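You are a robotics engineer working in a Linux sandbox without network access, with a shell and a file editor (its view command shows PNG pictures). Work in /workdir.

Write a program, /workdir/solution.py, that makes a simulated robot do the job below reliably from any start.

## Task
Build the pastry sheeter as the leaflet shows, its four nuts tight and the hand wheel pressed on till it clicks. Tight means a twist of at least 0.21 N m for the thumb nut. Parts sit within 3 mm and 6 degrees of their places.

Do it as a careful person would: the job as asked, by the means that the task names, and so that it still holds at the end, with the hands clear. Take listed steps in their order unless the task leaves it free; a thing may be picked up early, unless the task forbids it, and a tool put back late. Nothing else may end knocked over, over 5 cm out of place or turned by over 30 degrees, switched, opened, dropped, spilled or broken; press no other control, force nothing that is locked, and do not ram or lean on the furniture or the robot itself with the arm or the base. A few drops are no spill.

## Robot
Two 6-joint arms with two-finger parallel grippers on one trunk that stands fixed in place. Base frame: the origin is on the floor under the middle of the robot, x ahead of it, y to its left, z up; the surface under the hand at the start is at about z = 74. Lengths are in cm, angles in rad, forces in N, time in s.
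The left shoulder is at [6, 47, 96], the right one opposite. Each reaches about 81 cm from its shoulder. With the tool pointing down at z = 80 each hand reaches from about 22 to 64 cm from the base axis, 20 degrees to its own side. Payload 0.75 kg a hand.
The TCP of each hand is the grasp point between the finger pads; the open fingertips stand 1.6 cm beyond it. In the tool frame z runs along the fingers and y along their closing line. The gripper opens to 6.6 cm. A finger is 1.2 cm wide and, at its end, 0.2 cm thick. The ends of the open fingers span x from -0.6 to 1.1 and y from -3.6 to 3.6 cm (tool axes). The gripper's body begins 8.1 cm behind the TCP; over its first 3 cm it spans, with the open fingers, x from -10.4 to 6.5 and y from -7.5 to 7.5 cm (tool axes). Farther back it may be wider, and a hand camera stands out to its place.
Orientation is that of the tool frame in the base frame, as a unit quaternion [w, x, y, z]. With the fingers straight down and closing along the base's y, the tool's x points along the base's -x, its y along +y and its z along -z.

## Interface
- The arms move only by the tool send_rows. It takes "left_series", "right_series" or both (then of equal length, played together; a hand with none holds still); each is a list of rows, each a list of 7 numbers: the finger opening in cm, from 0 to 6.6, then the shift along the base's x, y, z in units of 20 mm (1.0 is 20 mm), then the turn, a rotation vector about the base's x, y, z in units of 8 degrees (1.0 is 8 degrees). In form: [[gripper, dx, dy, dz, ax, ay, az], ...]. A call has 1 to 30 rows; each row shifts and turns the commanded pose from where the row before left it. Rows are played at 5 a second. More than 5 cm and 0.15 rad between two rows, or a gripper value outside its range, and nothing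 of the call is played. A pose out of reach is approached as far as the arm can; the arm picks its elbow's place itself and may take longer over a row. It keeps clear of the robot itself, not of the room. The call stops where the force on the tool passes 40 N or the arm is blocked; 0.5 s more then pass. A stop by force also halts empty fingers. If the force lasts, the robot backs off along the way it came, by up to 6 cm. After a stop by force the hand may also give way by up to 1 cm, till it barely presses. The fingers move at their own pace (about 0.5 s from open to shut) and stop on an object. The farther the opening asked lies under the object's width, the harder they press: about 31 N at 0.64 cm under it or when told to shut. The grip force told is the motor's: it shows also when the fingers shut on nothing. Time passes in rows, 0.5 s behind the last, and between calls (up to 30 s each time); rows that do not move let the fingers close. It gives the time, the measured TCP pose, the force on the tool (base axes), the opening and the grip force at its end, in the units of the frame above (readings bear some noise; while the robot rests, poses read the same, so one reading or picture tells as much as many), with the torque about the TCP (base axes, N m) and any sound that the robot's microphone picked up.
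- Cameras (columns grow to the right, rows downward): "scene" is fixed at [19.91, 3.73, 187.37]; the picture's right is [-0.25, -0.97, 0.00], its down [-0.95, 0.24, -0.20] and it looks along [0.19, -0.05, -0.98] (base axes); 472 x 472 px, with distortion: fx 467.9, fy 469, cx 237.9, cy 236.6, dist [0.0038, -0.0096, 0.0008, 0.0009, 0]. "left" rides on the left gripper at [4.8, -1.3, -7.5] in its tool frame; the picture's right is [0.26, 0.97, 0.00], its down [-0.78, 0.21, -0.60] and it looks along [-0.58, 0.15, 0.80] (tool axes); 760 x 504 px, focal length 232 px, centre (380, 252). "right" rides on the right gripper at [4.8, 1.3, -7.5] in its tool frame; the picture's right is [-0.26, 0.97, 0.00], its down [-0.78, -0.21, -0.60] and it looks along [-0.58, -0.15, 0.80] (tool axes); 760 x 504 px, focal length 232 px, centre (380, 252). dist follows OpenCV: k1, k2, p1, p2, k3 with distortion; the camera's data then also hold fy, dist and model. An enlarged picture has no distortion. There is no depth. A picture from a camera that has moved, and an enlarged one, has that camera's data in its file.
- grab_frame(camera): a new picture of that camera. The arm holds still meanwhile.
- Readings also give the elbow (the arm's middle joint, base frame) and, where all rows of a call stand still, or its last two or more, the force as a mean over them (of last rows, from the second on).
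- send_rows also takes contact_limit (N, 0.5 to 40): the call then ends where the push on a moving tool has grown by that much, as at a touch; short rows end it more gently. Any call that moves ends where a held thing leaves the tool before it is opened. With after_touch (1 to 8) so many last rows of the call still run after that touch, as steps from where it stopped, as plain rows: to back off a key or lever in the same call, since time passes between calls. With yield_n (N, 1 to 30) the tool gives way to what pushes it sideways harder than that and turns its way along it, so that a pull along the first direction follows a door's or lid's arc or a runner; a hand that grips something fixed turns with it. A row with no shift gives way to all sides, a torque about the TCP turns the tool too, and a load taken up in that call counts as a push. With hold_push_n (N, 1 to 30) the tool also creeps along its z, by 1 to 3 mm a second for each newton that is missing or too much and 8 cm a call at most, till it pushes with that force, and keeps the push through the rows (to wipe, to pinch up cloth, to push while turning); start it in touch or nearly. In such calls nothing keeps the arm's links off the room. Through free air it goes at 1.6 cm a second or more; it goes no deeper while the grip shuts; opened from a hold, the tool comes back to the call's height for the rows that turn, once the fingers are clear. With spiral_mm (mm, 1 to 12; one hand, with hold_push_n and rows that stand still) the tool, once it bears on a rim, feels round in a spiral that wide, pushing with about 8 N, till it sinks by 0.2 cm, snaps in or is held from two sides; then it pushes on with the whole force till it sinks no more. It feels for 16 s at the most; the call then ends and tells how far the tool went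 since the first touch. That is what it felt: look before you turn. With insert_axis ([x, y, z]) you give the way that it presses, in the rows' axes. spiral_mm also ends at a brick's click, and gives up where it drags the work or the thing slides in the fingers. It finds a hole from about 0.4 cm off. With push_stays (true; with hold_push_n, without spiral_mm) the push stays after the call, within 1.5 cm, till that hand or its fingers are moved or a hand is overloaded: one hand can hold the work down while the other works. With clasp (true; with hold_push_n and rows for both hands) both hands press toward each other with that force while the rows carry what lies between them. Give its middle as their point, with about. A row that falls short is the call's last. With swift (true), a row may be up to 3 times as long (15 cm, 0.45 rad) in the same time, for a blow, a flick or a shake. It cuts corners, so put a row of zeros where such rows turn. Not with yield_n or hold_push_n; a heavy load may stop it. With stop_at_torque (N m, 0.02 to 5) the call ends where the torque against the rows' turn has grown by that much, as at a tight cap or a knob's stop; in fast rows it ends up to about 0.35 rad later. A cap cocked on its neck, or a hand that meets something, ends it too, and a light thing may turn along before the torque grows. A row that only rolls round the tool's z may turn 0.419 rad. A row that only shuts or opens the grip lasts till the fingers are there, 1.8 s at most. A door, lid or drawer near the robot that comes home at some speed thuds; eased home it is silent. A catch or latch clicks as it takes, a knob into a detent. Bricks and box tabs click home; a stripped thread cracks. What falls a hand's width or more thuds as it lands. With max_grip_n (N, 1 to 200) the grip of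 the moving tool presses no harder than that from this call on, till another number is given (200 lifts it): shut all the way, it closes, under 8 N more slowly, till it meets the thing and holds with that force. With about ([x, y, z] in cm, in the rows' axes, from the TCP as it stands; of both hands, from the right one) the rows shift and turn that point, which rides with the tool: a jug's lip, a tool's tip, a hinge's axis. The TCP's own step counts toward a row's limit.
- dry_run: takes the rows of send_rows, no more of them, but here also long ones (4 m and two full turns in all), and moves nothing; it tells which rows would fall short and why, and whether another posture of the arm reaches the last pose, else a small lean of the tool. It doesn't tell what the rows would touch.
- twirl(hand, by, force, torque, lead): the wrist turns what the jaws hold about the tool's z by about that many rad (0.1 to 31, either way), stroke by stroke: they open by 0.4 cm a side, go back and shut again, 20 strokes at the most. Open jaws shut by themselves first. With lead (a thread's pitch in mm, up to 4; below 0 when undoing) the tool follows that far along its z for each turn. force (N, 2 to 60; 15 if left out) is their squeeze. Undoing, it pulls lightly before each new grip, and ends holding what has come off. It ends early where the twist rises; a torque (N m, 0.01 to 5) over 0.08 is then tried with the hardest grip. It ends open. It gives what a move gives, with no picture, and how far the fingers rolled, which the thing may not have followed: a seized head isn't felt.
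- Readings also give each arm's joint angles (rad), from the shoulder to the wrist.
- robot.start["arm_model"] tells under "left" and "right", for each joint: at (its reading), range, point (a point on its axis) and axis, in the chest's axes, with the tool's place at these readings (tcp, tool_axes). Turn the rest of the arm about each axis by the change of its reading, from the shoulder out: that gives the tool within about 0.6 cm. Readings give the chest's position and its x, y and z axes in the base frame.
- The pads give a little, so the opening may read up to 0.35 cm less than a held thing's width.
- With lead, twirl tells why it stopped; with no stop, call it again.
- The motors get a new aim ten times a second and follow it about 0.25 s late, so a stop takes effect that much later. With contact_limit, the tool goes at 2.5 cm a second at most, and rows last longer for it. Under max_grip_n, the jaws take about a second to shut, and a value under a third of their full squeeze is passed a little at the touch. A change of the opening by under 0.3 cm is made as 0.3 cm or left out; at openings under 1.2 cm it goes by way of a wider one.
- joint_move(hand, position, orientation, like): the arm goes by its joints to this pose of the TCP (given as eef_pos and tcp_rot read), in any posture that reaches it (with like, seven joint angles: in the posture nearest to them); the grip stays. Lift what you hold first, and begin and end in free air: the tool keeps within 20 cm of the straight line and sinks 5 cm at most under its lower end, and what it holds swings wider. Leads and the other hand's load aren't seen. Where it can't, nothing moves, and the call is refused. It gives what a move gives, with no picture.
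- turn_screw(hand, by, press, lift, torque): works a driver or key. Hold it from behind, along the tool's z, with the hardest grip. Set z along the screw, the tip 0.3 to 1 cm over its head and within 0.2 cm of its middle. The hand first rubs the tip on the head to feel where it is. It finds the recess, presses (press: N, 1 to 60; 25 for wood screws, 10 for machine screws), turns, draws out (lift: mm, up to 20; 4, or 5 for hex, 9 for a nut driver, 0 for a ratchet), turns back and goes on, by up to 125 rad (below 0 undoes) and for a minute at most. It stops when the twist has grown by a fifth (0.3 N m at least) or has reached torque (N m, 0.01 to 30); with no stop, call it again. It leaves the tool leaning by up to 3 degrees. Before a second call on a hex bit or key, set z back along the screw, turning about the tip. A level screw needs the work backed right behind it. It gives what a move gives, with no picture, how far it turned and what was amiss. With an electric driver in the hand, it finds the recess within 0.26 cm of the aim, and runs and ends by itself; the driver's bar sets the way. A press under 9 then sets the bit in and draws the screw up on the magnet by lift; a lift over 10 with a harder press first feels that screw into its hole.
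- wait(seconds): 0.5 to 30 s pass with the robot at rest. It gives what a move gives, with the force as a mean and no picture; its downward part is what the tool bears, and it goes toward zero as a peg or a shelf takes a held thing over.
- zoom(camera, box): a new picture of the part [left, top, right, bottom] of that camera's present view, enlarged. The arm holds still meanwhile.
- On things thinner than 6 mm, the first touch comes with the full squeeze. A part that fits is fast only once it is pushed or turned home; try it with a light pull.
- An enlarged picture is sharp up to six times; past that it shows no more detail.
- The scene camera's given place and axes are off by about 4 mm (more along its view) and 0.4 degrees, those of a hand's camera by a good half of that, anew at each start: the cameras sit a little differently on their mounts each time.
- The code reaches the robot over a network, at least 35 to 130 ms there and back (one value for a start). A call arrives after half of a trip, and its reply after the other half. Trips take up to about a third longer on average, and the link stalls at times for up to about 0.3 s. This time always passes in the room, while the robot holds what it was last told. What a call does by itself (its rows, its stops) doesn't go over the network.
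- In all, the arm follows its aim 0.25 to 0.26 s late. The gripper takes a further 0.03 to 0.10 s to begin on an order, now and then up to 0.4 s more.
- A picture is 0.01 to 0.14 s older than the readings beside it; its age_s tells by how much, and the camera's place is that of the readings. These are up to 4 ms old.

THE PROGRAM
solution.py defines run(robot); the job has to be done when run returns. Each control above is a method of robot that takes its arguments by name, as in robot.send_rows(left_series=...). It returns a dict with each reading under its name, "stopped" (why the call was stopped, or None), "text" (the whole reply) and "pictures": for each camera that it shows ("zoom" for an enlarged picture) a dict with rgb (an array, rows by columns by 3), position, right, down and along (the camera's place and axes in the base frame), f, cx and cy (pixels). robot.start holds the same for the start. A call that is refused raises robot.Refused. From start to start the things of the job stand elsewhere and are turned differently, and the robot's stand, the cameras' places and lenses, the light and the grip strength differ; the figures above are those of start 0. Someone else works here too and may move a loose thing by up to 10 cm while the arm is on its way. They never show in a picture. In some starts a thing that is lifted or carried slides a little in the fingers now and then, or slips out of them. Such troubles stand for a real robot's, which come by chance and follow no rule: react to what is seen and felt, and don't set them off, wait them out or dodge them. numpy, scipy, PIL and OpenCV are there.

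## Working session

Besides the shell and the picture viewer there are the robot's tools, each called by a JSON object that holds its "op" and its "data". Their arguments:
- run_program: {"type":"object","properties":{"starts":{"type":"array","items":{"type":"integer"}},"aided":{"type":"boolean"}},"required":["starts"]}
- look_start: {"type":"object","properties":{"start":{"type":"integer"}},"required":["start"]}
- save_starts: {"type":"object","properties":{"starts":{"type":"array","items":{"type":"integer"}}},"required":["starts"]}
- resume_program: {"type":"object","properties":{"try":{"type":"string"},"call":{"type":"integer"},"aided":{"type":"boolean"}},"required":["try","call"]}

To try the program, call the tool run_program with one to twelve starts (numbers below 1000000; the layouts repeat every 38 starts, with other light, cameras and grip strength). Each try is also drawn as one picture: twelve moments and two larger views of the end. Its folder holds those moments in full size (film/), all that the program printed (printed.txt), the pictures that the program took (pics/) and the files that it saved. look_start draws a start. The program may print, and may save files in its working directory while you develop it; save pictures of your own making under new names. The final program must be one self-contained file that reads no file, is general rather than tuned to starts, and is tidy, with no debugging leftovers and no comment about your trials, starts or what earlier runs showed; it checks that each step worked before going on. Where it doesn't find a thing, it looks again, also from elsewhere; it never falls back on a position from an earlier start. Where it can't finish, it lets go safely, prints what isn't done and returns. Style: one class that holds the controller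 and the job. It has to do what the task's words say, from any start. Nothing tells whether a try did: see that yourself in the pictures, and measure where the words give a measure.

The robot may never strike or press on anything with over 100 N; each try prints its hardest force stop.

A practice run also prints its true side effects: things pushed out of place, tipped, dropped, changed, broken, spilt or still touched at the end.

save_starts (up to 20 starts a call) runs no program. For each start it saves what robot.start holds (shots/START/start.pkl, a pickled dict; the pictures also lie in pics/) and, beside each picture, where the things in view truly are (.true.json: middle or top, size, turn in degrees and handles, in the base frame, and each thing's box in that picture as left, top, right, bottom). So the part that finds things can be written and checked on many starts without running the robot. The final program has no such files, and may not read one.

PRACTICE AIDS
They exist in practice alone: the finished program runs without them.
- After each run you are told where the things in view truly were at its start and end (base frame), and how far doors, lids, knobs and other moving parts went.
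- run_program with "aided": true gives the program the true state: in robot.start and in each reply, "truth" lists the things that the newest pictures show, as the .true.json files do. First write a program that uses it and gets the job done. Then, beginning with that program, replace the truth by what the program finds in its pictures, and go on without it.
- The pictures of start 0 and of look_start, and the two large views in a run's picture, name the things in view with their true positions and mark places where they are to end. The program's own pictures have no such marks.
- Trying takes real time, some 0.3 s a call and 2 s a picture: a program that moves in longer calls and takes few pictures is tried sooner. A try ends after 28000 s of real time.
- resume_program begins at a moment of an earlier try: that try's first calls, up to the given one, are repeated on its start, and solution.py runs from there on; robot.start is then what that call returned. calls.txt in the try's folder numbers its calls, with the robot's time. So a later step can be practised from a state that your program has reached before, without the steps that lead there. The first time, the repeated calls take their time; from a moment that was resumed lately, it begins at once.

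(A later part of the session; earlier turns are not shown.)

```bash
cd /workdir && cat src/c_vision.py
```

```text
# ---------------------------------------------------------------- pictures

def camera_pose(picture):
    u, _, v = np.linalg.svd(np.c_[picture["right"], picture["down"], picture["along"]])
    return frame(u @ v, picture["position"])


def make_view(rgb, focal, centre, pose):
    """A picture ready for measuring.

    Its blockers, in the camera's axes, hide whatever lies behind them; worth is what an edge counts for, by its
    direction, row and column.
    """
    image = cv2.GaussianBlur(rgb.astype(np.float32), (0, 0), 0.9)
    grain = length(image[::3, 2:] - image[::3, :-2], axis=2)
    return Record(rgb=rgb, image=image, focal=focal, centre=np.array(centre) - 0.5, pose=pose, blockers=sketch(),
                  size=np.array(rgb.shape[1::-1]), noise=max(0.25, np.median(grain[grain > 0])), fields={},
                  worth=np.broadcast_to(np.float32(1), (8, *rgb.shape[:2])), hand=None)


def pixels(view, points):
    """Where points, given in the camera's axes, appear."""
    return points[..., :2] / np.maximum(points[..., 2:], 0.1) * view.focal + view.centre


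def sample(image, places):
    return cv2.remap(image, places.astype(np.float32), None, cv2.INTER_LINEAR, borderMode=cv2.BORDER_REPLICATE)


def hidden(points, shape):
    """Which points lie behind the shape's solids; both are in the camera's axes."""
    rays = points / length(points, axis=1, keepdims=True)
    middles, radii = shape.bounds[:, :3], shape.bounds[:, 3]
    point, body = np.nonzero((middles ** 2).sum(1) - np.maximum(rays @ middles.T, 0) ** 2 < radii ** 2)
    planes = shape.planes[body]
    slope = np.einsum("ijk,ik->ij", planes[..., :3], points[point]) + 1e-9
    crossing = -(planes[..., 3] + 0.02) / slope
    enters, leaves = np.where(slope < 0, crossing, 0).max(1), np.where(slope > 0, crossing, 1).min(1)
    behind = np.zeros(len(points), bool)
    behind[point[np.maximum(enters, 0) < np.minimum(leaves, 1)]] = True
    return behind


def in_sight(view, points):
    """Which points, given in the camera's axes, the view shows."""
    places = pixels(view, points)
    return (points[:, 2] > 2) & ((places > 0) & (places < view.size)).all(1) & ~hidden(points, view.blockers)


def visible_edges(view, shape, pose):
    """The edge points of a shape that the view shows, with their pixels and their normals there."""
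    local = moved(shape, inverse(view.pose) @ pose)
    sideways = np.cross(local.tangents, -local.points)
    distance = length(sideways, axis=1, keepdims=True) + 1e-9
    sideways /= distance
    radii = local.radii[:, None]
    sine = np.minimum(np.abs(radii) / distance, 1)
    points = (local.points + radii * sideways * np.sqrt(1 - sine ** 2)
              + np.abs(radii) * sine * np.cross(sideways, local.tangents))
    places, depth = pixels(view, points), np.maximum(points[:, 2:], 0.1)
    along = local.tangents[:, :2] - points[:, :2] * local.tangents[:, 2:] / depth
    foreshortening = length(along, axis=1)
    shown = np.flatnonzero((depth[:, 0] > 2) & (foreshortening > 0.15) & (local.weights > 0)
                           & (places > 3).all(1) & (places < view.size - 4).all(1))
    for blockers in (local, view.blockers):
        shown = shown[~hidden(points[shown], blockers)]
    along = along[shown] / foreshortening[shown, None]
    return Record(points=points[shown], places=places[shown], along=along, normals=along[:, ::-1] * (-1, 1),
                  weights=local.weights[shown], span=0.12 * view.focal * foreshortening[shown] / depth[shown, 0],
                  directions=np.rint(np.arctan2(along[:, 0], -along[:, 1]) / np.pi * 8).astype(int) % 8)


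def unexplained(view, world):
    """The view in which the edges of known things count for little."""
    edges, worth = visible_edges(view, world, np.eye(4)), view.worth.copy()
    widths = np.clip(0.4 * view.focal / edges.points[:, 2], 5, 30).astype(int)
    for place, step, width, k in zip(edges.places, edges.along * edges.span[:, None], widths, edges.directions):
        for layer in (k - 1, k, k - 7):
            cv2.line(worth[layer], np.int32(place - step), np.int32(place + step), 0.25, width)
    return changed(view, worth=worth, fields={})


def edge_peaks(view, edges, reach):
    """Offsets and strengths of the picture's edges across each edge point."""
    steps = np.arange(-reach - 2, reach + 3)
    width = np.linspace(-1, 1, 5)[:, None] * (edges.along * np.clip(edges.span, 0.7, 4)[:, None])[:, None]
    grid = (edges.places[:, None] + steps[:, None] * edges.normals[:, None])[:, :, None] + width[:, None]
    profile = sample(view.image, grid.reshape(len(grid), -1, 2)).reshape(len(grid), -1, 5, 3).mean(2)
    slope = length(profile[:, 2:] - profile[:, :-2], axis=2)
    before, here, after = slope[:, :-2], slope[:, 1:-1], slope[:, 2:]
    peak = (here > before) & (here >= after)
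    offsets = steps[2:-2] + np.where(peak, 0.5 * (before - after) / np.minimum(before - 2 * here + after, -1e-6), 0)
    strength = np.where(peak, np.maximum(here - 1.2 * view.noise, 0), 0)
    return offsets, strength / (strength + 4 * view.noise + 3)


def doubt(turns, shifts, axes=np.eye(4)):
    """Weight matrix of a pose known to so many degrees and cm about and along the given axes."""
    both = np.kron(np.eye(2), axes[:3, :3])
    return both @ np.diag(np.r_[np.radians(turns) * np.ones(3), shifts * np.ones(3)] ** -2.0) @ both.T


def nudged(pose, step):
    """The pose turned about its own origin and shifted, in the room's axes."""
    return frame(to_pose(step)[:3, :3] @ pose[:3, :3], pose[:3, 3] + step[3:])


def step_between(a, b):
    return np.r_[to_vector(b @ inverse(a))[:3], b[:3, 3] - a[:3, 3]]


def fit(view, shape, pose, prior, reaches=(10, 5, 3), expected=None):
    """Draw a shape onto the picture's edges.  The score is the share of its edges that were found."""
    expected = pose if expected is None else expected
    for reach in reaches:
        edges = visible_edges(view, shape, pose)
        if len(edges.points) < 15:
            return Record(pose=expected, score=0.0, seen=0, amount=0.0, weight=prior)
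        offsets, strengths = edge_peaks(view, edges, reach)
        x, depth = edges.points, edges.points[:, 2:]
        pull = view.focal / depth * np.c_[edges.normals, -(edges.normals * x[:, :2]).sum(1, keepdims=True) / depth]
        pull = pull @ view.pose[:3, :3].T
        jacobian = np.c_[np.cross(carry(view.pose, x) - pose[:3, 3], pull), pull]
        back, step = step_between(pose, expected), np.zeros(6)
        for spread in np.geomspace(reach / 2, max(0.8, reach / 6), 6):
            belief = strengths * np.exp(-0.5 * ((offsets - (jacobian @ step)[:, None]) / spread) ** 2)
            total = belief.sum(1)
            weighted = jacobian.T * (0.25 * edges.weights * total / (total + 0.15) / spread ** 2)
            weight = weighted @ jacobian + prior
            step = np.linalg.solve(weight, weighted @ ((belief * offsets).sum(1) / (total + 1e-9)) + prior @ back)
        pose = nudged(pose, step)
    found = (strengths * np.exp(-0.5 * ((offsets - (jacobian @ step)[:, None]) / 1.2) ** 2)).max(1)
    found *= view.worth[(edges.directions, *edges.places.T[::-1].astype(int))]
    return Record(pose=pose, score=np.average(found, weights=edges.weights), seen=len(found),
                  amount=edges.weights.sum(), weight=weight)


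def edge_directions(image, noise):
    """Strength (0 to 1) and direction of the edge at each pixel."""
    gx, gy = cv2.Sobel(image, -1, 1, 0, scale=0.25), cv2.Sobel(image, -1, 0, 1, scale=0.25)
    doubled = (gx * gx - gy * gy).sum(2), 2 * (gx * gy).sum(2)
    strength = np.maximum(np.sqrt(np.hypot(*doubled)) - noise, 0)
    return strength / (strength + 4 * noise + 6), 0.5 * np.arctan2(doubled[1], doubled[0])


def edge_field(view, slack):
    """For each of eight directions, how strong an edge lies within slack pixels."""
    if slack not in view.fields:
        image = cv2.GaussianBlur(view.image, (0, 0), 0.5 + slack / 5) * (1 + slack / 8)
        strength, angle = edge_directions(image, view.noise)
        disc = cv2.getStructuringElement(cv2.MORPH_ELLIPSE, (2 * slack + 1,) * 2)
        layers = (cv2.dilate(view.worth[k] * strength * np.cos(angle - k * np.pi / 8) ** 8, disc) for k in range(8))
        view.fields[slack] = np.stack([cv2.GaussianBlur(layer, (0, 0), 0.3 + slack / 2) for layer in layers])
    return view.fields[slack]


def credit(shape, seen):
    """How much a match counts when only so many of a shape's edge points are seen."""
    return np.interp(seen / len(shape.points), (0.05, 0.35), (0.4, 1))


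def fits_near(view, shape, poses, span, prior, plane=np.eye(3)[:2], tries=4, pitch=0.15):
    """Fits of a shape that lies near one of the poses, shifted by up to span within the plane."""
    scale = view.focal / length(view.pose[:3, 3] - poses[0][:3, 3])
    pitch = max(pitch, 3 / scale, span / 20)
    slack = int(np.clip(round(0.6 * pitch * scale), 1, 10))
    field, ticks = edge_field(view, slack), np.arange(-int(span / pitch), int(span / pitch) + 1) * pitch
    shifts = np.stack(np.meshgrid(ticks, ticks), -1).reshape(-1, 2) @ plane
    guesses = []
    for pose in poses:
        edges = visible_edges(view, shape, pose)
        if len(edges.points) < 15:
            continue
        some = np.linspace(0, len(edges.points) - 1, min(len(edges.points), 240)).astype(int)
        places = np.rint(pixels(view, edges.points[some] + (shifts @ view.pose[:3, :3])[:, None])).astype(int)
        places = np.clip(places, 0, view.size - 1)
        scores = field[edges.directions[some], places[..., 1], places[..., 0]].mean(1).reshape(len(ticks), -1)
        scores *= credit(shape, len(edges.points))
        tops = np.flatnonzero(scores >= cv2.dilate(scores, np.ones((3, 3))))
        guesses += [(scores.flat[k], shift(*shifts[k]) @ pose) for k in tops]
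    guesses.sort(key=lambda guess: -guess[0])
    reaches = (5 * slack + 6, 3 * slack + 4, 7, 4, 3)
    return ([fit(view, shape, pose, prior, reaches) for _, pose in guesses[:tries]]
            or [Record(pose=poses[0], score=0.0, seen=0, amount=0.0, weight=prior)])


def best_fit(fits):
    return max(fits, key=lambda found: found.score)


def locate(*arguments, **options):
    return best_fit(fits_near(*arguments, **options))


# ---------------------------------------------------------------- finding parts on the table

CELL = 0.2
GROUND = np.stack(np.meshgrid(*(np.arange(*span, CELL) for span in WORK_AREA), indexing="ij"), -1)
ON_TABLE, LEVEL, ANYHOW = doubt((0.6, 0.6, 20), (2, 2, 0.5)), doubt((0.5, 0.5, 10), (2, 2, 0.15)), doubt(8, 0.6)


def cell_of(points):
    cells = np.clip((points[..., :2] - GROUND[0, 0]) / CELL, 0, np.subtract(GROUND.shape[:2], 1))
    return tuple(np.moveaxis(cells.astype(int), -1, 0))


def from_above(view, height):
    """The work area as a map, taking all that is seen to lie at the given height."""
    places = pixels(view, carry(inverse(view.pose), np.dstack([GROUND, np.full(GROUND.shape[:2], height)])))
    return sample(view.image, places) * ((places > 0) & (places < view.size)).all(-1, keepdims=True)


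def colours(image, table):
    """How much each pixel looks like each material, from 0 to 1, judged against the table's colour."""
    ratio = np.log((image + 4) / (table + 4))
    light, red, blue = ratio.mean(-1), ratio[..., 0] - ratio[..., 1], ratio[..., 2] - ratio[..., 1]
    grey = np.interp(np.hypot(red, blue), (0.15, 0.3), (1, 0))
    return {"red": np.interp(red - np.maximum(-blue, 0), (0.1, 0.35), (0, 1)),
            "yellow": np.interp(-blue - np.maximum(red, 0), (0.1, 0.35), (0, 1)),
            "green": np.interp(-red, (0.08, 0.22), (0, 1)),
            "black": grey * np.interp(light, (-0.55, -0.2), (1, 0)),
            "white": grey * np.interp(light, (-0.8, -0.4, 0.15), (0, 0.5, 1)),
            "steel": grey * np.interp(light, (-1.4, -0.8), (0, 1)),
            "wood": np.interp(np.minimum(red, -blue), (0.04, 0.14), (0, 1)) * np.interp(red, (0.6, 0.8), (1, 0)),
            "table": grey * np.interp(light, (-0.65, -0.45, 0.3, 0.45), (0, 1, 1, 0))}


def outline(shape, pose, flatten, size):
    """A mask of what a shape covers; flatten takes points in the room to the mask's columns and rows."""
    mask = np.zeros(size, np.uint8)
    corners = np.rint(16 * flatten(carry(pose, shape.corners))).astype(np.int32)
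    for polygon in corners.reshape(-1, 16, 2):
        cv2.fillConvexPoly(mask, cv2.convexHull(polygon), 255, cv2.LINE_AA, 4)
    return mask.astype(np.float32) / 255


def footprint(shape, pose, eye=(0, 0, 1e6)):
    """The map cells that a shape covers, seen from straight above or from a given place."""
    def flatten(points):
        ground = eye + (points - eye) * (TABLE - eye[2]) / (points[:, 2:] - eye[2])
        return (ground[:, :2] - GROUND[0, 0])[:, ::-1] / CELL
    return outline(shape, pose, flatten, GROUND.shape[:2]) > 0.5


def filled_in(view, shape, other_view, other_shape):
    """A view in which what a shape hides is taken from a second view of the same camera, with its own shape."""
    shades = [outline(body, inverse(view.pose), lambda points: pixels(view, points), view.size[::-1])
              for body in (shape, other_shape)]
    share = cv2.GaussianBlur(np.float32(cv2.GaussianBlur(shades[0] - shades[1], (0, 0), 15) > 0.1), (0, 0), 5)
    rgb = view.rgb + share[..., None] * (other_view.rgb - view.rgb)
    return make_view(rgb, view.focal, view.centre + 0.5, view.pose)


def silhouette_kernels(shape, holes, pose, ray, level, half):
    """Weights for both edge layers, its own colour, the colour round it and its holes, of a shape seen along a ray."""
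    mask, spots = (outline(body, pose, lambda p: (p - (p[:, 2:] - level) * ray / ray[2])[:, 1::-1] / CELL + half,
                           (2 * half + 1,) * 2) for body in (shape, holes))
    soft = cv2.GaussianBlur(mask, (0, 0), 1.2)
    gx, gy = cv2.Sobel(soft, -1, 1, 0), cv2.Sobel(soft, -1, 0, 1)
    slope = np.hypot(gx, gy) + 1e-6
    rim = cv2.dilate(mask, np.ones((7, 7))) - mask
    return ((gx * gx - gy * gy) / slope / slope.sum(), 2 * gx * gy / slope / slope.sum(),
            0.5 * mask / mask.sum() - 0.15 * rim / rim.sum(), 0.4 * rim / rim.sum(),
            spots / max(spots.sum(), 1) * float(pose[2, 2] > 0.9))


def on_stand(part, pose):
    return part.stand is not None and abs(pose[2, 3] - TABLE - part.stances[0][2, 3]) < 0.5


def likely_places(view, part, rest, table, free):
    """Poses at which a part's silhouette and colour match the map, the best first."""
    body = sketch(planes=part.shape.planes[:1], corners=part.shape.corners[:16])
    corners = carry(rest, body.corners)
    level, extent = corners[:, 2].mean(), length(corners[:, :2], axis=1).max()
    image = from_above(view, level)
    strength, angle = edge_directions(image, 1.5 * view.noise)
    looks = colours(image, table)
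    light = image.mean(-1) + 4
    dark_spots = 1 - light / cv2.morphologyEx(light, cv2.MORPH_CLOSE, np.ones((7, 7)))
    layers = np.float32([strength * np.cos(2 * angle), strength * np.sin(2 * angle), looks[part.colour],
                         looks["wood" if on_stand(part, rest) else "table"], dark_spots])
    holes = join(sketch(), *(rod((x, 0, 0), 2, 0.4, (2.3, 2.4)) for x in (2.8, -2.8) if part is WHITE))
    half = int((extent + np.ptp(corners[:, 2])) / CELL) + 5
    layers = np.pad(layers, ((0, 0), (half, half), (half, half)))
    yaws = [0.0] if (part is NUT or part is WHEEL) and abs(rest[2, 2]) > 0.9 else np.arange(0, np.pi, 0.6 / extent)
    best, heading = np.zeros(free.shape), np.zeros(free.shape)
    rows, columns = 155, 150
    for i, j in product(range(0, free.shape[0], rows), range(0, free.shape[1], columns)):
        patch = np.s_[i:i + rows, j:j + columns]
        around = layers[:, i:i + rows + 2 * half, j:j + columns + 2 * half]
        if not (around[2, half:-half, half:-half] * free[patch] > 0.5).any():
            continue
        ray = np.r_[GROUND[patch].mean((0, 1)), level] - view.pose[:3, 3]
        for yaw in yaws:
            kernels = silhouette_kernels(body, holes, spin(2, yaw) @ rest, ray, level, half)
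            score = sum(cv2.matchTemplate(layer, kernel, cv2.TM_CCORR) for layer, kernel in zip(around, kernels))
            heading[patch][score > best[patch]] = yaw
            best[patch] = np.maximum(best[patch], score)
    best *= free
    tops = np.argwhere((best >= cv2.dilate(best, np.ones((11, 11)))) & (best > 0.45))
    return [shift(*GROUND[i, j], 0) @ spin(2, heading[i, j]) @ rest
            for i, j in sorted(tops, key=lambda cell: -best[tuple(cell)])]


def colour_match(view, part, pose, tone, ground):
    """How well a part shows its own colour, and one of the ground's colours round it; tone is the table's."""
    corners = part.shape.corners[:16]
    middle = corners.mean(0)
    spokes = np.r_[corners, (corners + np.roll(corners, 1, 0)) / 2, (corners + np.roll(corners, 8, 0)) / 2] - middle
    inner = (middle + spokes * np.linspace(0.3, 0.8, 4)[:, None, None]).reshape(-1, 3)
    outer = middle + spokes + 1.2 * spokes / length(spokes, axis=1, keepdims=True)
    shares = []
    for points, names in ((inner, [part.colour]), (outer, ground)):
        points = carry(inverse(view.pose) @ pose, points)
        shown = in_sight(view, points)
        looks = colours(sample(view.image, pixels(view, points)[None]), tone)
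        shares.append(np.max([looks[name][0] for name in names], 0)[shown].sum() / max(shown.sum(), 1))
    return np.interp(shares[0], (0.1, 0.7), (0.3, 1)) * np.interp(shares[1], (0.1, 0.55), (0.5, 1))


def poses_round(pose, degrees):
    """The pose turned about the upright through its own origin."""
    return shift(*pose[:3, 3]) @ turn(2, list(degrees)) @ frame(pose[:3, :3])


def recognise(view, part, pose, table, span=0.8, headings=(0,)):
    """Fit a part that rests near a pose; the score counts both its edges and its colour."""
    found = locate(view, part.shape, poses_round(pose, headings), span, ON_TABLE, tries=3)
    ground = ["table"] if not on_stand(part, pose) else ["table", "wood"] if part is BED else ["wood"]
    found.score *= colour_match(view, part, found.pose, table[cell_of(pose[:3, 3])], ground)
    return found


def height_map(world):
    heights = np.full(GROUND.shape[:2], TABLE, np.float32)
    for corners in sorted(world.corners.reshape(-1, 16, 3), key=lambda corners: corners[:, 2].max()):
        cv2.fillConvexPoly(heights, cv2.convexHull(np.int32(np.c_[cell_of(corners)[::-1]])), corners[:, 2].max())
    return heights


def resting_poses(part, centre, radius, heights):
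    """Poses round a point in which a part would lie on, or lean against, whatever stands there."""
    ticks = np.arange(-radius, radius + 0.1, 1.5)
    spots = centre[:2] + [spot for spot in product(ticks, ticks) if length(spot) < radius + 1]
    rolls, pitches = np.mgrid[-48:49:8, -48:49:8].reshape(2, -1)
    tilts, middle, poses = np.hypot(rolls, pitches), part.shape.corners[:16].mean(0), []
    for stance, heading in product(part.stances[bool(part.stand):], range(0, 180 if len(part.alike) == 2 else 360, 12)):
        leaning = turn(2, heading) @ turn(1, pitches) @ turn(0, rolls) @ frame(stance[:3, :3]) @ shift(*-middle)
        dots = carry(leaning, filled(part.shape)[::2])
        for spot in spots:
            levels = (heights[cell_of(dots[..., :2] + spot)] - dots[..., 2]).max(1)
            steady = levels[tilts == 0] <= levels[tilts < 12].min()
            lowest = np.argmin(levels + (1 if steady else 0.008) * tilts)
            poses.append(shift(*spot, levels[lowest]) @ leaning[lowest])
    return poses


def tell_apart(view, part, found):
    """The pose of a fit, or that of its look-alike if this explains more of the picture."""
    if part.flip is None:
        return found.pose
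    fits = [fit(view, part.shape, pose, doubt(1, 0.1), (3,)) for pose in (found.pose, found.pose @ part.flip)]
    return max(fits, key=lambda other: (other.score - 0.45 * found.score) * other.amount).pose


def find(view, part, rest, count, table, free):
    """Fits of a kind of part on the map's free cells, the best first and none overlapping another."""
    fits = [recognise(view, part, pose, table, 1.2, part.headings)
            for pose in likely_places(view, part, rest, table, free)[:2 * count + 6]]
    free, chosen = free.copy(), []
    for found in sorted(fits, key=lambda found: -found.score):
        mask = footprint(part.shape, found.pose)
        if found.score > 0.25 and mask.any() and free[mask].mean() > 0.8:
            free[mask] = False
            chosen.append(found)
    return chosen[:count]


def stub_evidence(view, pose):
    """How much the picture looks like an axle where a roller's long stub would be; over 1 if there is one."""
    grid = np.array(list(product(np.linspace(10.5, 12.4, 12), np.linspace(-1.1, 1.1, 15), (0,))))
    strip = sample(view.image, pixels(view, carry(inverse(view.pose) @ pose, grid)).reshape(12, 15, 2))
    return length(np.diff(np.median(np.log(strip + 10), 0), axis=0), axis=1).sum()


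def counter_top(view):
    """Maps of the table's colour and of the cells that show bare table."""
    image = from_above(view, TABLE)
    middle = (np.abs(GROUND - (45, -8)) < (15, 42)).all(-1) & image.any(-1)
    typical = np.median(image[middle], 0) if middle.any() else np.full(3, 128.0)
    smooth = (colours(image, typical)["steel"] > 0.5) & (edge_directions(image, 1.5 * view.noise)[0] < 0.45)
    _, labels = cv2.connectedComponents(cv2.erode(smooth.astype(np.uint8), np.ones((3, 3))), connectivity=4)
    sizes = np.bincount(labels[middle], minlength=labels.max() + 1)
    sizes[0] = 0
    bare = sizes[labels] > 0.15 * sizes.max()
    known = np.float32(np.dstack([image, np.ones(bare.shape)]) * bare[..., None])
    spread = cv2.GaussianBlur(known, (0, 0), 10) + 0.05 * cv2.GaussianBlur(known, (0, 0), 40) + 1e-4 * np.r_[typical, 1]
    return np.float32(spread[..., :3] / spread[..., 3:]), bare
```

View /tmp/m.png

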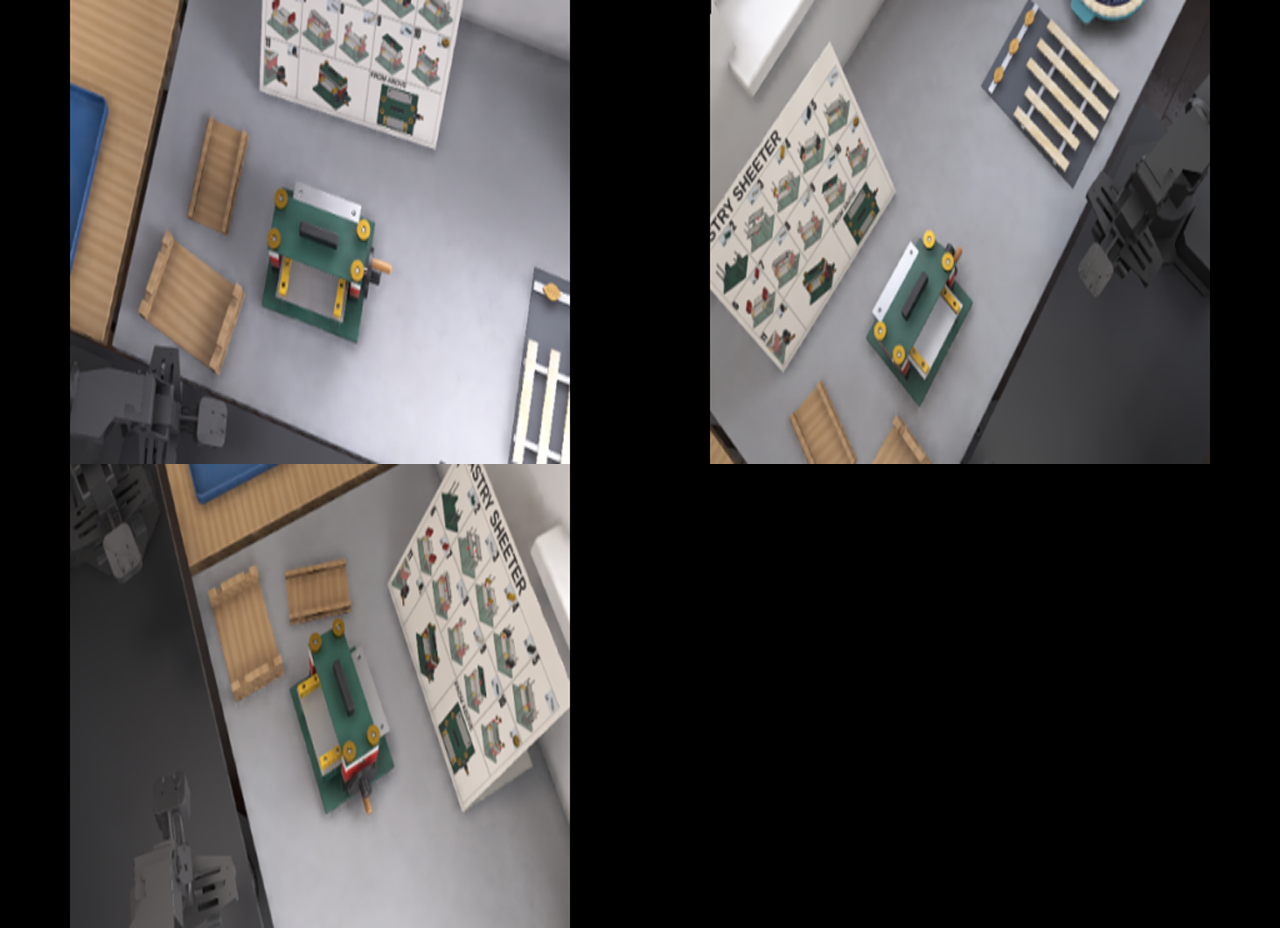

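```bash
cd /workdir && cat src/f_looking.py
```

```text
    # ------------------------------------------------------------ looking

    def zoom(self, camera, centre, half):
        """An enlarged picture round a pixel; half is half its height, and it is kept inside the picture."""
        size = self.lenses[camera].size
        half = size / size[1] * min(half, size[1] / 2)
        centre = np.clip(centre, half, size - half)
        box_corners = np.rint(np.r_[centre - half, centre + half]).astype(int).tolist()
        return self.robot.zoom(camera=camera, box=box_corners)["pictures"]["zoom"]

    def scene_view(self):
        """The work area as one picture, put together from enlarged pieces."""
        whole = self.robot.grab_frame(camera="scene")["pictures"]["scene"]
        lens, pose = self.lenses["scene"], camera_pose(whole)
        grid = np.array(list(product(*(np.linspace(*span, 30) for span in WORK_AREA), (TABLE,))))
        places = pixels(lens, carry(inverse(pose), grid))
        places = places[((places > 0) & (places < lens.size)).all(1)]
        coarse = cv2.resize(whole["rgb"], None, fx=3, fy=3).astype(np.float32)
        canvas = coarse.copy()
        third = lens.size[1] / 3
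        for cell in np.unique(places // third, axis=0):
            piece = self.zoom("scene", (cell + 0.5) * third, third / 2 + 4)
            scale = 3 * lens.focal / piece["f"]
            offset = 3 * lens.centre - 0.5 - scale * (np.array([piece["cx"], piece["cy"]]) - 0.5)
            warp = np.c_[scale * np.eye(2), offset], canvas.shape[1::-1]
            fine = cv2.warpAffine(piece["rgb"].astype(np.float32), *warp)
            covered = cv2.warpAffine(np.ones(piece["rgb"].shape[:2], np.float32), *warp) > 0.999
            canvas[covered] = fine[covered] * np.median((coarse[covered] + 1) / (fine[covered] + 1), 0)
        return make_view(canvas, 3 * lens.focal, 3 * lens.centre, self.scene_error @ pose)

    def hand_view(self, hand, points=None, margin=1.5):
        """A picture from a hand's camera, enlarged to the points if any are given."""
        lens = self.lenses[hand.side]
        centre, half = lens.centre, lens.size[1]
        if points is not None:
            local = carry(inverse(self.tool(hand) @ hand.mount @ hand.skew), points)
            pad = margin * lens.focal / np.maximum(local[:, 2:], 3)
            low, high = (np.clip(pixels(lens, local) + sign * pad, 0, lens.size) for sign in (-1, 1))
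            centre = (low.min(0) + high.max(0)) / 2
            half = max(90, *((high.max(0) - low.min(0)) / 2 * lens.size[1] / lens.size))
        picture = self.zoom(hand.side, centre, half)
        joints = joints_for(hand.side, camera_pose(picture) @ inverse(hand.mount), 60.5)[0]
        tool = tool_at(hand.side, joints + hand.offsets)
        view = make_view(picture["rgb"], picture["f"], (picture["cx"], picture["cy"]),
                         tool @ hand.mount @ hand.skew)
        view.hand, view.joints, view.tool = hand, joints, tool
        return view

    def aimed_at(self, view, part=None, whole=False):
        """The view with everything but the given part, or the base, or the whole machine, standing in the way."""
        things = [(other.kind.shape, other.pose) for other in self.parts
                  if not (other is part or self.holder(other) or whole and other.seat)]
        if part is not None and self.base is not None:
            things.append((BASE.shape, self.base))
        for hand in self.hands * bool(view.hand):
            fingers = (own_fingers if hand is view.hand else gripper)(round(self.width(hand), 1))
            things.append((fingers, self.tool(hand)))
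            if hand.part and hand.part is not part:
                things.append((hand.part.kind.shape, self.held_pose(hand)))
        view.blockers = join(*(moved(shape, inverse(view.pose) @ pose) for shape, pose in things))
        return view

    def close_view(self, hand, part, margin=1.5):
        return self.aimed_at(self.hand_view(hand, carry(part.pose, part.kind.shape.corners), margin), part)

    def spot(self, view):
        """Add the parts that the view shows and that are not known yet."""
        table, _ = counter_top(view)
        for sought in KINDS[1:]:
            alike = (LONG_ROLLER, SHORT_ROLLER) if sought is SHORT_ROLLER else (sought,)
            wanted = [k for k in alike for _ in range(k.count - sum(part.kind is k for part in self.parts))]
            if not wanted or sought is LONG_ROLLER:
                continue
            free = ~np.any([self.scenery] + [footprint(*thing) for thing in self.standing(stands=False)], 0)
            self.aimed_at(view, sought)
            stray, places = any(k.name in self.lost for k in wanted), []
            fits = [(upright(found.pose @ inverse(stance), TABLE) @ stance,
                     found.score - sum(self.distrust(k, found.pose) for k in alike))
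                    for stance in sought.stances[:None if stray else 1]
                    for found in find(view, sought, shift(0, 0, TABLE) @ stance, len(wanted) + 2, table, free)]
            for pose, score in sorted(fits, key=lambda both: -both[1]):
                if len(places) < len(wanted) and all(length(pose[:2, 3] - other[:2, 3]) > 2 for other, _ in places):
                    places.append((pose, score))
            if wanted[0] is LONG_ROLLER and places:
                places = [(max(pose @ turn(2, [0, 180]), key=lambda end: stub_evidence(view, end)), score)
                          for pose, score in places]
                stubs = [stub_evidence(view, pose) for pose, score in places if score > places[0][1] - 0.12] + [1.0]
                wanted = wanted if stubs[0] > stubs[1] else wanted[::-1]
            for k, (pose, score) in zip(wanted, places):
                self.note(k, pose, score, stray)

    def distrust(self, part, pose):
        """What a match loses for lying in the scenery, out of reach, or where the part was sought in vain."""
        misses = sum(name == part.name and length(pose[:2, 3] - place) < 2 for name, place in self.misses)
        remote = min(length((pose[:3, 3] - shoulder)[:2]) for shoulder in SHOULDER.values()) > 76
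        return 0.1 * misses + 0.17 * self.scenery[cell_of(pose[:3, 3])] + 0.15 * remote

    def open_seats(self, part):
        return [seat for seat in SEATS if seat.kind is part and part is not WHEEL and not self.part_on(seat)]

    def fit_on(self, view, seat):
        """Fit a part where it belongs; being there counts in its favour."""
        found = fit(view, seat.kind.shape, self.base @ seat.pose, doubt(0.7, 0.07), (7, 4, 3))
        found.score += 0.08 * self.is_on(seat, found.pose) * (found.score > seat.kind.sure)
        return found

    def is_on(self, seat, pose, play=0.3, height=0.25):
        """Whether a part in a pose lies on its seat: both its ends within the play, and level."""
        local, reach = inverse(self.base @ seat.pose) @ pose, seat.kind.shape.corners[:16, 0].max()
        aside = length(local[:2, 3]) + reach * abs(local[1, 0]) * (seat.kind is not NUT) / 2
        rolls = seat.kind is LONG_ROLLER or seat.kind is SHORT_ROLLER
        level = abs(local[2, 0]) < 0.04 if rolls else local[2, 2] > np.cos(np.radians(5))
        right_way_round = seat.kind is not LONG_ROLLER or local[0, 0] > 0
        return aside < play and -0.3 < local[2, 3] < height and level and right_way_round

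    def make_out(self, view, part, centre, radius, without=(), rivals=()):
        """Fit a part that has come to rest near a point, in any stance and on anything; rivals are fits to beat."""
        world, lost = self.world(without=without), part.name in self.lost
        heights, image = height_map(world), from_above(view, TABLE)
        bare = image[image.any(-1) & (heights == TABLE) & ~self.scenery]
        poses = resting_poses(part, centre, radius, heights)
        poses += [pose for _, pose in self.stands if on_stand(part, pose) and length(pose[:3, 3] - centre) < radius + 4
                  and all(apart(pose, other.pose)[0] > 3 for other in self.parts)]
        fits = fits_near(unexplained(view, world), part.shape, poses, 0.85, ANYHOW, tries=24, pitch=0.4)
        for found in fits:
            shown = in_sight(view, carry(inverse(view.pose) @ found.pose, filled(part.shape)))
            perched = carry(found.pose, part.shape.corners)[:, 2].min() > TABLE + 1.5
            found.score *= np.interp(shown.mean(), (0.3, 0.7), (0.5, 1))
            found.score -= perched * (0.04 if lost else 0.2)
        fits += [*rivals, *(self.fit_on(view, seat) for seat in self.open_seats(part))]
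        for found in fits:
            found.score *= credit(part.shape, found.seen)
            if len(bare):
                tone = np.percentile(bare, 70, 0) * (1.3 if part.colour == "black" else 1)
                found.score *= np.sqrt(colour_match(view, part, found.pose, tone, ["steel", "wood", "green"]))
            found.score -= self.distrust(part, found.pose)
        return best_fit(fits)

    def note(self, part, pose, score, stray):
        """Add a part to the known ones.  A stray one may lie in any way, and is to be looked at closely."""
        self.parts.append(Record(kind=part, pose=pose, seat=None, fast=False, relays=0, stray=stray, unsure=stray,
                                 doubt=20 * max(0.0, (0.6 if stray else 0.5) - score), twists=[0.08], proof=0.0))
        if score > 0.35 and on_stand(part, pose) and all(apart(pose, other)[0] > 3 for _, other in self.stands):
            self.stands.append((part.stand, pose))

    def overview(self):
        """The work area with the arms parked; an arm that still hides some of the table swings out for a moment."""
        for hand in self.hands:
            self.park(hand)
        view = self.scene_view()
        for hand in self.hands:
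            arm = whole_arm(hand.side, self.joints(hand))
            x, y = GROUND[footprint(arm, np.eye(4), view.pose[:3, 3])].T
            if np.sum((x > NEAR_EDGE) & (np.abs(y) < 45)) * CELL ** 2 > 45:
                self.travel(hand, self.parking(hand, 15), 3.0)
                view = filled_in(view, arm, self.scene_view(), whole_arm(hand.side, self.joints(hand)))
                self.park(hand)
        return view

    def find_base(self):
        view = self.overview()
        table, bare = counter_top(view)
        bases = find(view, BASE, shift(0, 0, TABLE), 1, table, np.ones(bare.shape, bool))
        if not bases:
            raise RuntimeError("the base is not to be seen")
        self.base = upright(bases[0].pose, TABLE)

    def find_machine(self):
        """Look whether a knock has shifted the machine, first from afar and then from close by."""
        shape = join(BASE.shape, *(moved(part.kind.shape, part.seat.pose) for part in self.parts if part.seat))
        self.shift_machine(locate(self.overview(), shape, poses_round(self.base, range(-20, 21, 4)), 5.0, LEVEL), 0.8)
        hand = self.hands_near(self.base[:3, 3])[0]
        self.look_from_above(hand, self.base[:3, 3] + 4 * UP)
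        self.shift_machine(self.sight_base(hand, 1.5, LEVEL), 0.2)
        self.knocked = False

    def shift_machine(self, found, least_shift):
        pose = upright(found.pose, TABLE)
        if found.score > 0.35 and np.dot(apart(pose, self.base), (1, 0.15)) > least_shift:
            for part in self.parts:
                part.pose = pose @ inverse(self.base) @ part.pose if part.seat else part.pose
            self.base = pose

    def survey(self):
        """Look over the whole table, forget the parts that are gone from their places, and find the missing ones."""
        if self.knocked:
            self.find_machine()
        view = self.overview()
        table, _ = counter_top(view)
        for part in [part for part in self.loose() if part.unsure or not part.stray]:
            found = recognise(self.aimed_at(view, part), part.kind, part.pose, table)
            view.blockers = sketch()
            if found.score < 0.25 and found.seen > 0.6 * len(visible_edges(view, part.kind.shape, part.pose).points):
                self.forget(part)
        self.spot(view)
        self.map_table(view)

    def search(self, sought):
        """If a part of a kind is missing or doubtful, look for it with the hands' cameras, from where it was lost."""
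        doubtful = [part for part in self.loose() if part.kind is sought and part.doubt > 2][:1]
        for part in doubtful:
            self.forget(part)
        if sum(part.kind is sought for part in self.parts) == sought.count:
            return
        origin, best, enough = self.lost.get(sought.name, self.base[:2, 3]), Record(score=0.0), sought.sure + 0.15
        grid = sorted(product((26, 41, 56), range(-54, 52, 15)), key=lambda place: length(place - origin))
        for rank, place in product((0, 1), [part.pose[:2, 3] for part in doubtful] + [origin] + grid):
            target, half = np.r_[place, TABLE + 2], 10 + sought.shape.bounds[0, 3]
            hand = self.hands_near(target)[rank]
            if self.look_from_above(hand, target, 3 * sought.shape.bounds[0, 3]):
                view = self.aimed_at(self.hand_view(hand, target + rectangle((-half, half), (-half, half), 0)), sought)
                rivals = [locate(view, sought.shape, part.pose[None], 2.0, ANYHOW) for part in doubtful
                          if length(part.pose[:2, 3] - place) < 9]
                for part, found in zip(doubtful, rivals):
                    found.score += 0.12 * (found.score > sought.sure and apart(part.pose, found.pose)[0] < 1.5)
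                best = best_fit([best, self.make_out(view, sought, target, 9.0, (), rivals)])
                if best.score > enough:
                    self.note(sought, best.pose, 1.0, True)
                    return self.claim_seat(self.parts[-1])
                enough = max(enough - (0.02 if sought.name in self.lost else 0.005), sought.sure + 0.07)
        raise LookupError(f"a {sought.name} is nowhere to be seen")

    def hands_near(self, point):
        return sorted(self.hands, key=lambda hand: length(point - SHOULDER[hand.side]))

    def look_from_above(self, hand, target, distance=0.0):
        """Bring a hand's camera over a point, at about a distance; False if the arm cannot."""
        tools, distances = vantages(hand, target)
        if len(tools):
            self.make_room(hand)
            self.travel(hand, tools[np.argmin(np.abs(distances - distance) + strain(hand, tools))], 4.0)
        return len(tools) > 0

    def loose(self):
        return [part for part in self.parts if not (part.seat or self.holder(part))]

    def forget(self, part):
        self.parts = [other for other in self.parts if other is not part]

    def map_table(self, view):
        """Note where the table is bare or only hidden by a known part."""
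        known = self.standing(without=[part for part in self.parts if part.doubt > 3])
        covered = np.any([footprint(*thing, view.pose[:3, 3]) for thing in known], 0)
        bare = counter_top(view)[1] | cv2.dilate(covered.astype(np.uint8), np.ones((13, 13)))
        self.bare = cv2.morphologyEx(bare, cv2.MORPH_CLOSE, np.ones((7, 7))) > 0
        behind = np.abs(GROUND[0, :, 1] - self.base[1, 3]) < 25
        for hand in self.hands:
            hand.far_edge = max(FAR_EDGE, np.percentile((GROUND[..., 0] * self.bare).max(0)[behind], 10) - 2)

    def map_scenery(self):
        """Note the wide stretches that show neither the table nor the job's things; the hands keep above them."""
        other = cv2.morphologyEx(np.uint8(~self.bare), cv2.MORPH_CLOSE, np.ones((25, 25)))
        wide = cv2.morphologyEx(np.pad(other, 60, "edge"), cv2.MORPH_OPEN, np.ones((61, 61)))
        self.scenery = wide[60:-60, 60:-60] > 0
        for hand in self.hands:
            hand.floor = TABLE + 2.5 * self.scenery
        for part in self.parts:
            part.doubt += 20 * self.distrust(part.kind, part.pose)

    # ------------------------------------------------------------ calibrating

    def lookouts(self, hand, target):
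        """The vantages of a point from which a hand learns the most about its arm."""
        tools, distance = vantages(hand, target)
        joints = joints_for(hand.side, tools)[0]
        errors = 1e-3 * np.diag(ARM_ERRORS)
        cameras = tool_at(hand.side, joints[:, None] + errors[:, :6]) @ hand.mount @ [to_pose(e[6:]) for e in errors]
        motions = shift(*-target) @ cameras @ inverse(tools @ hand.mount)[:, None] @ shift(*target)
        effects = 1e3 * np.c_[20 * motions[..., (2, 0, 1), (1, 2, 0)], motions[..., :3, 3]]
        effects = np.concatenate([effects, np.tile(np.eye(6)[2:5], (len(tools), 1, 1))], 1)
        gains = effects @ effects.transpose(0, 2, 1) / (0.03 * (distance / 25) ** 2)[:, None, None] ** 2
        chosen = []
        for _ in range(5):
            chosen.append(np.argmax(np.linalg.slogdet(np.eye(15) + gains[chosen].sum(0) + gains)[1]))
        return tools[sorted(chosen, key=lambda k: joints[k, 5])]

    def sight_base(self, hand, span, prior, whole=False):
        """Fit the base, or the whole machine, in a hand's picture; what that says of the camera comes with it."""
        view = self.aimed_at(self.hand_view(hand, carry(self.base, BASE.shape.corners), span + 1), whole=whole)
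        mounted = [moved(part.kind.shape, part.seat.pose) for part in self.parts if whole and part.seat]
        shape = join(BASE.shape, *mounted)
        found = locate(view, shape, poses_round(self.base, (0, -4, 4) if span > 2 else (0,)), span, prior)
        found = fit(view, shape, found.pose, prior, (4, 3), self.base)
        found.view, found.seen_as = view, inverse(view.pose) @ found.pose
        return found

    def adjust(self):
        """Find the joint offsets, the cameras' skew and the base's place that explain all sightings best."""
        floor = inverse(doubt(0.06, 0.03))
        sightings = [(k, hand, found, np.linalg.cholesky(inverse(inverse(found.weight) + floor)).T)
                     for k, hand in enumerate(self.hands) for found in hand.sightings]

        def unpack(x):
            return x[:24].reshape(2, 12) * ARM_ERRORS, nudged(self.base, np.r_[0, 0, x[24] / 10, x[25:], 0])

        def misfit(x):
            arms, base = unpack(x)
            errors = [root @ step_between(base, tool_at(hand.side, found.view.joints + arms[k, :6]) @ hand.mount
                                          @ to_pose(arms[k, 6:]) @ found.seen_as) for k, hand, found, root in sightings]
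            return np.r_[np.ravel(errors), x[:24], x[24:] / 3]

        solution = least_squares(misfit, np.zeros(27), loss="soft_l1", f_scale=2.0)
        arms, self.base = unpack(solution.x)
        for hand, arm in zip(self.hands, arms):
            hand.offsets, hand.skew = arm[:6], to_pose(arm[6:])
        return np.sqrt((solution.fun[:-27].reshape(-1, 6) ** 2).mean(1))

    def calibrate(self):
        """Let each arm look at the base from several postures, and learn where its tool truly is."""
        first_guess = self.base
        for hand in self.hands:
            hand.sightings = []
        for hand in self.hands_near(self.base[:3, 3]):
            for tool in self.lookouts(hand, self.base[:3, 3] + 4 * UP):
                self.travel(hand, tool, 4.0)
                found = self.sight_base(hand, 5.0 if len(hand.sightings) < 2 else 2.0, doubt(5, 3))
                if found.score > 0.3:
                    hand.sightings.append(found)
                    misfits = self.adjust()
            self.park(hand)
            if len(hand.sightings) < 3 or np.median(misfits) > 3:
                raise RuntimeError("the sightings of the base do not agree")
        self.scene_error = shift(*(self.base - first_guess)[:3, 3]) @ self.scene_error
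        self.base = max(self.base @ turn(2, [0, 180]), key=self.base_evidence)
        for hand in self.hands:
            hand.sightings = []

    def base_evidence(self, base):
        fits = (fit(found.view, BASE.shape, found.pose @ inverse(self.base) @ base, doubt(0.3, 0.1), (3,))
                for hand in self.hands for found in hand.sightings)
        return sum(found.score for found in fits)
```

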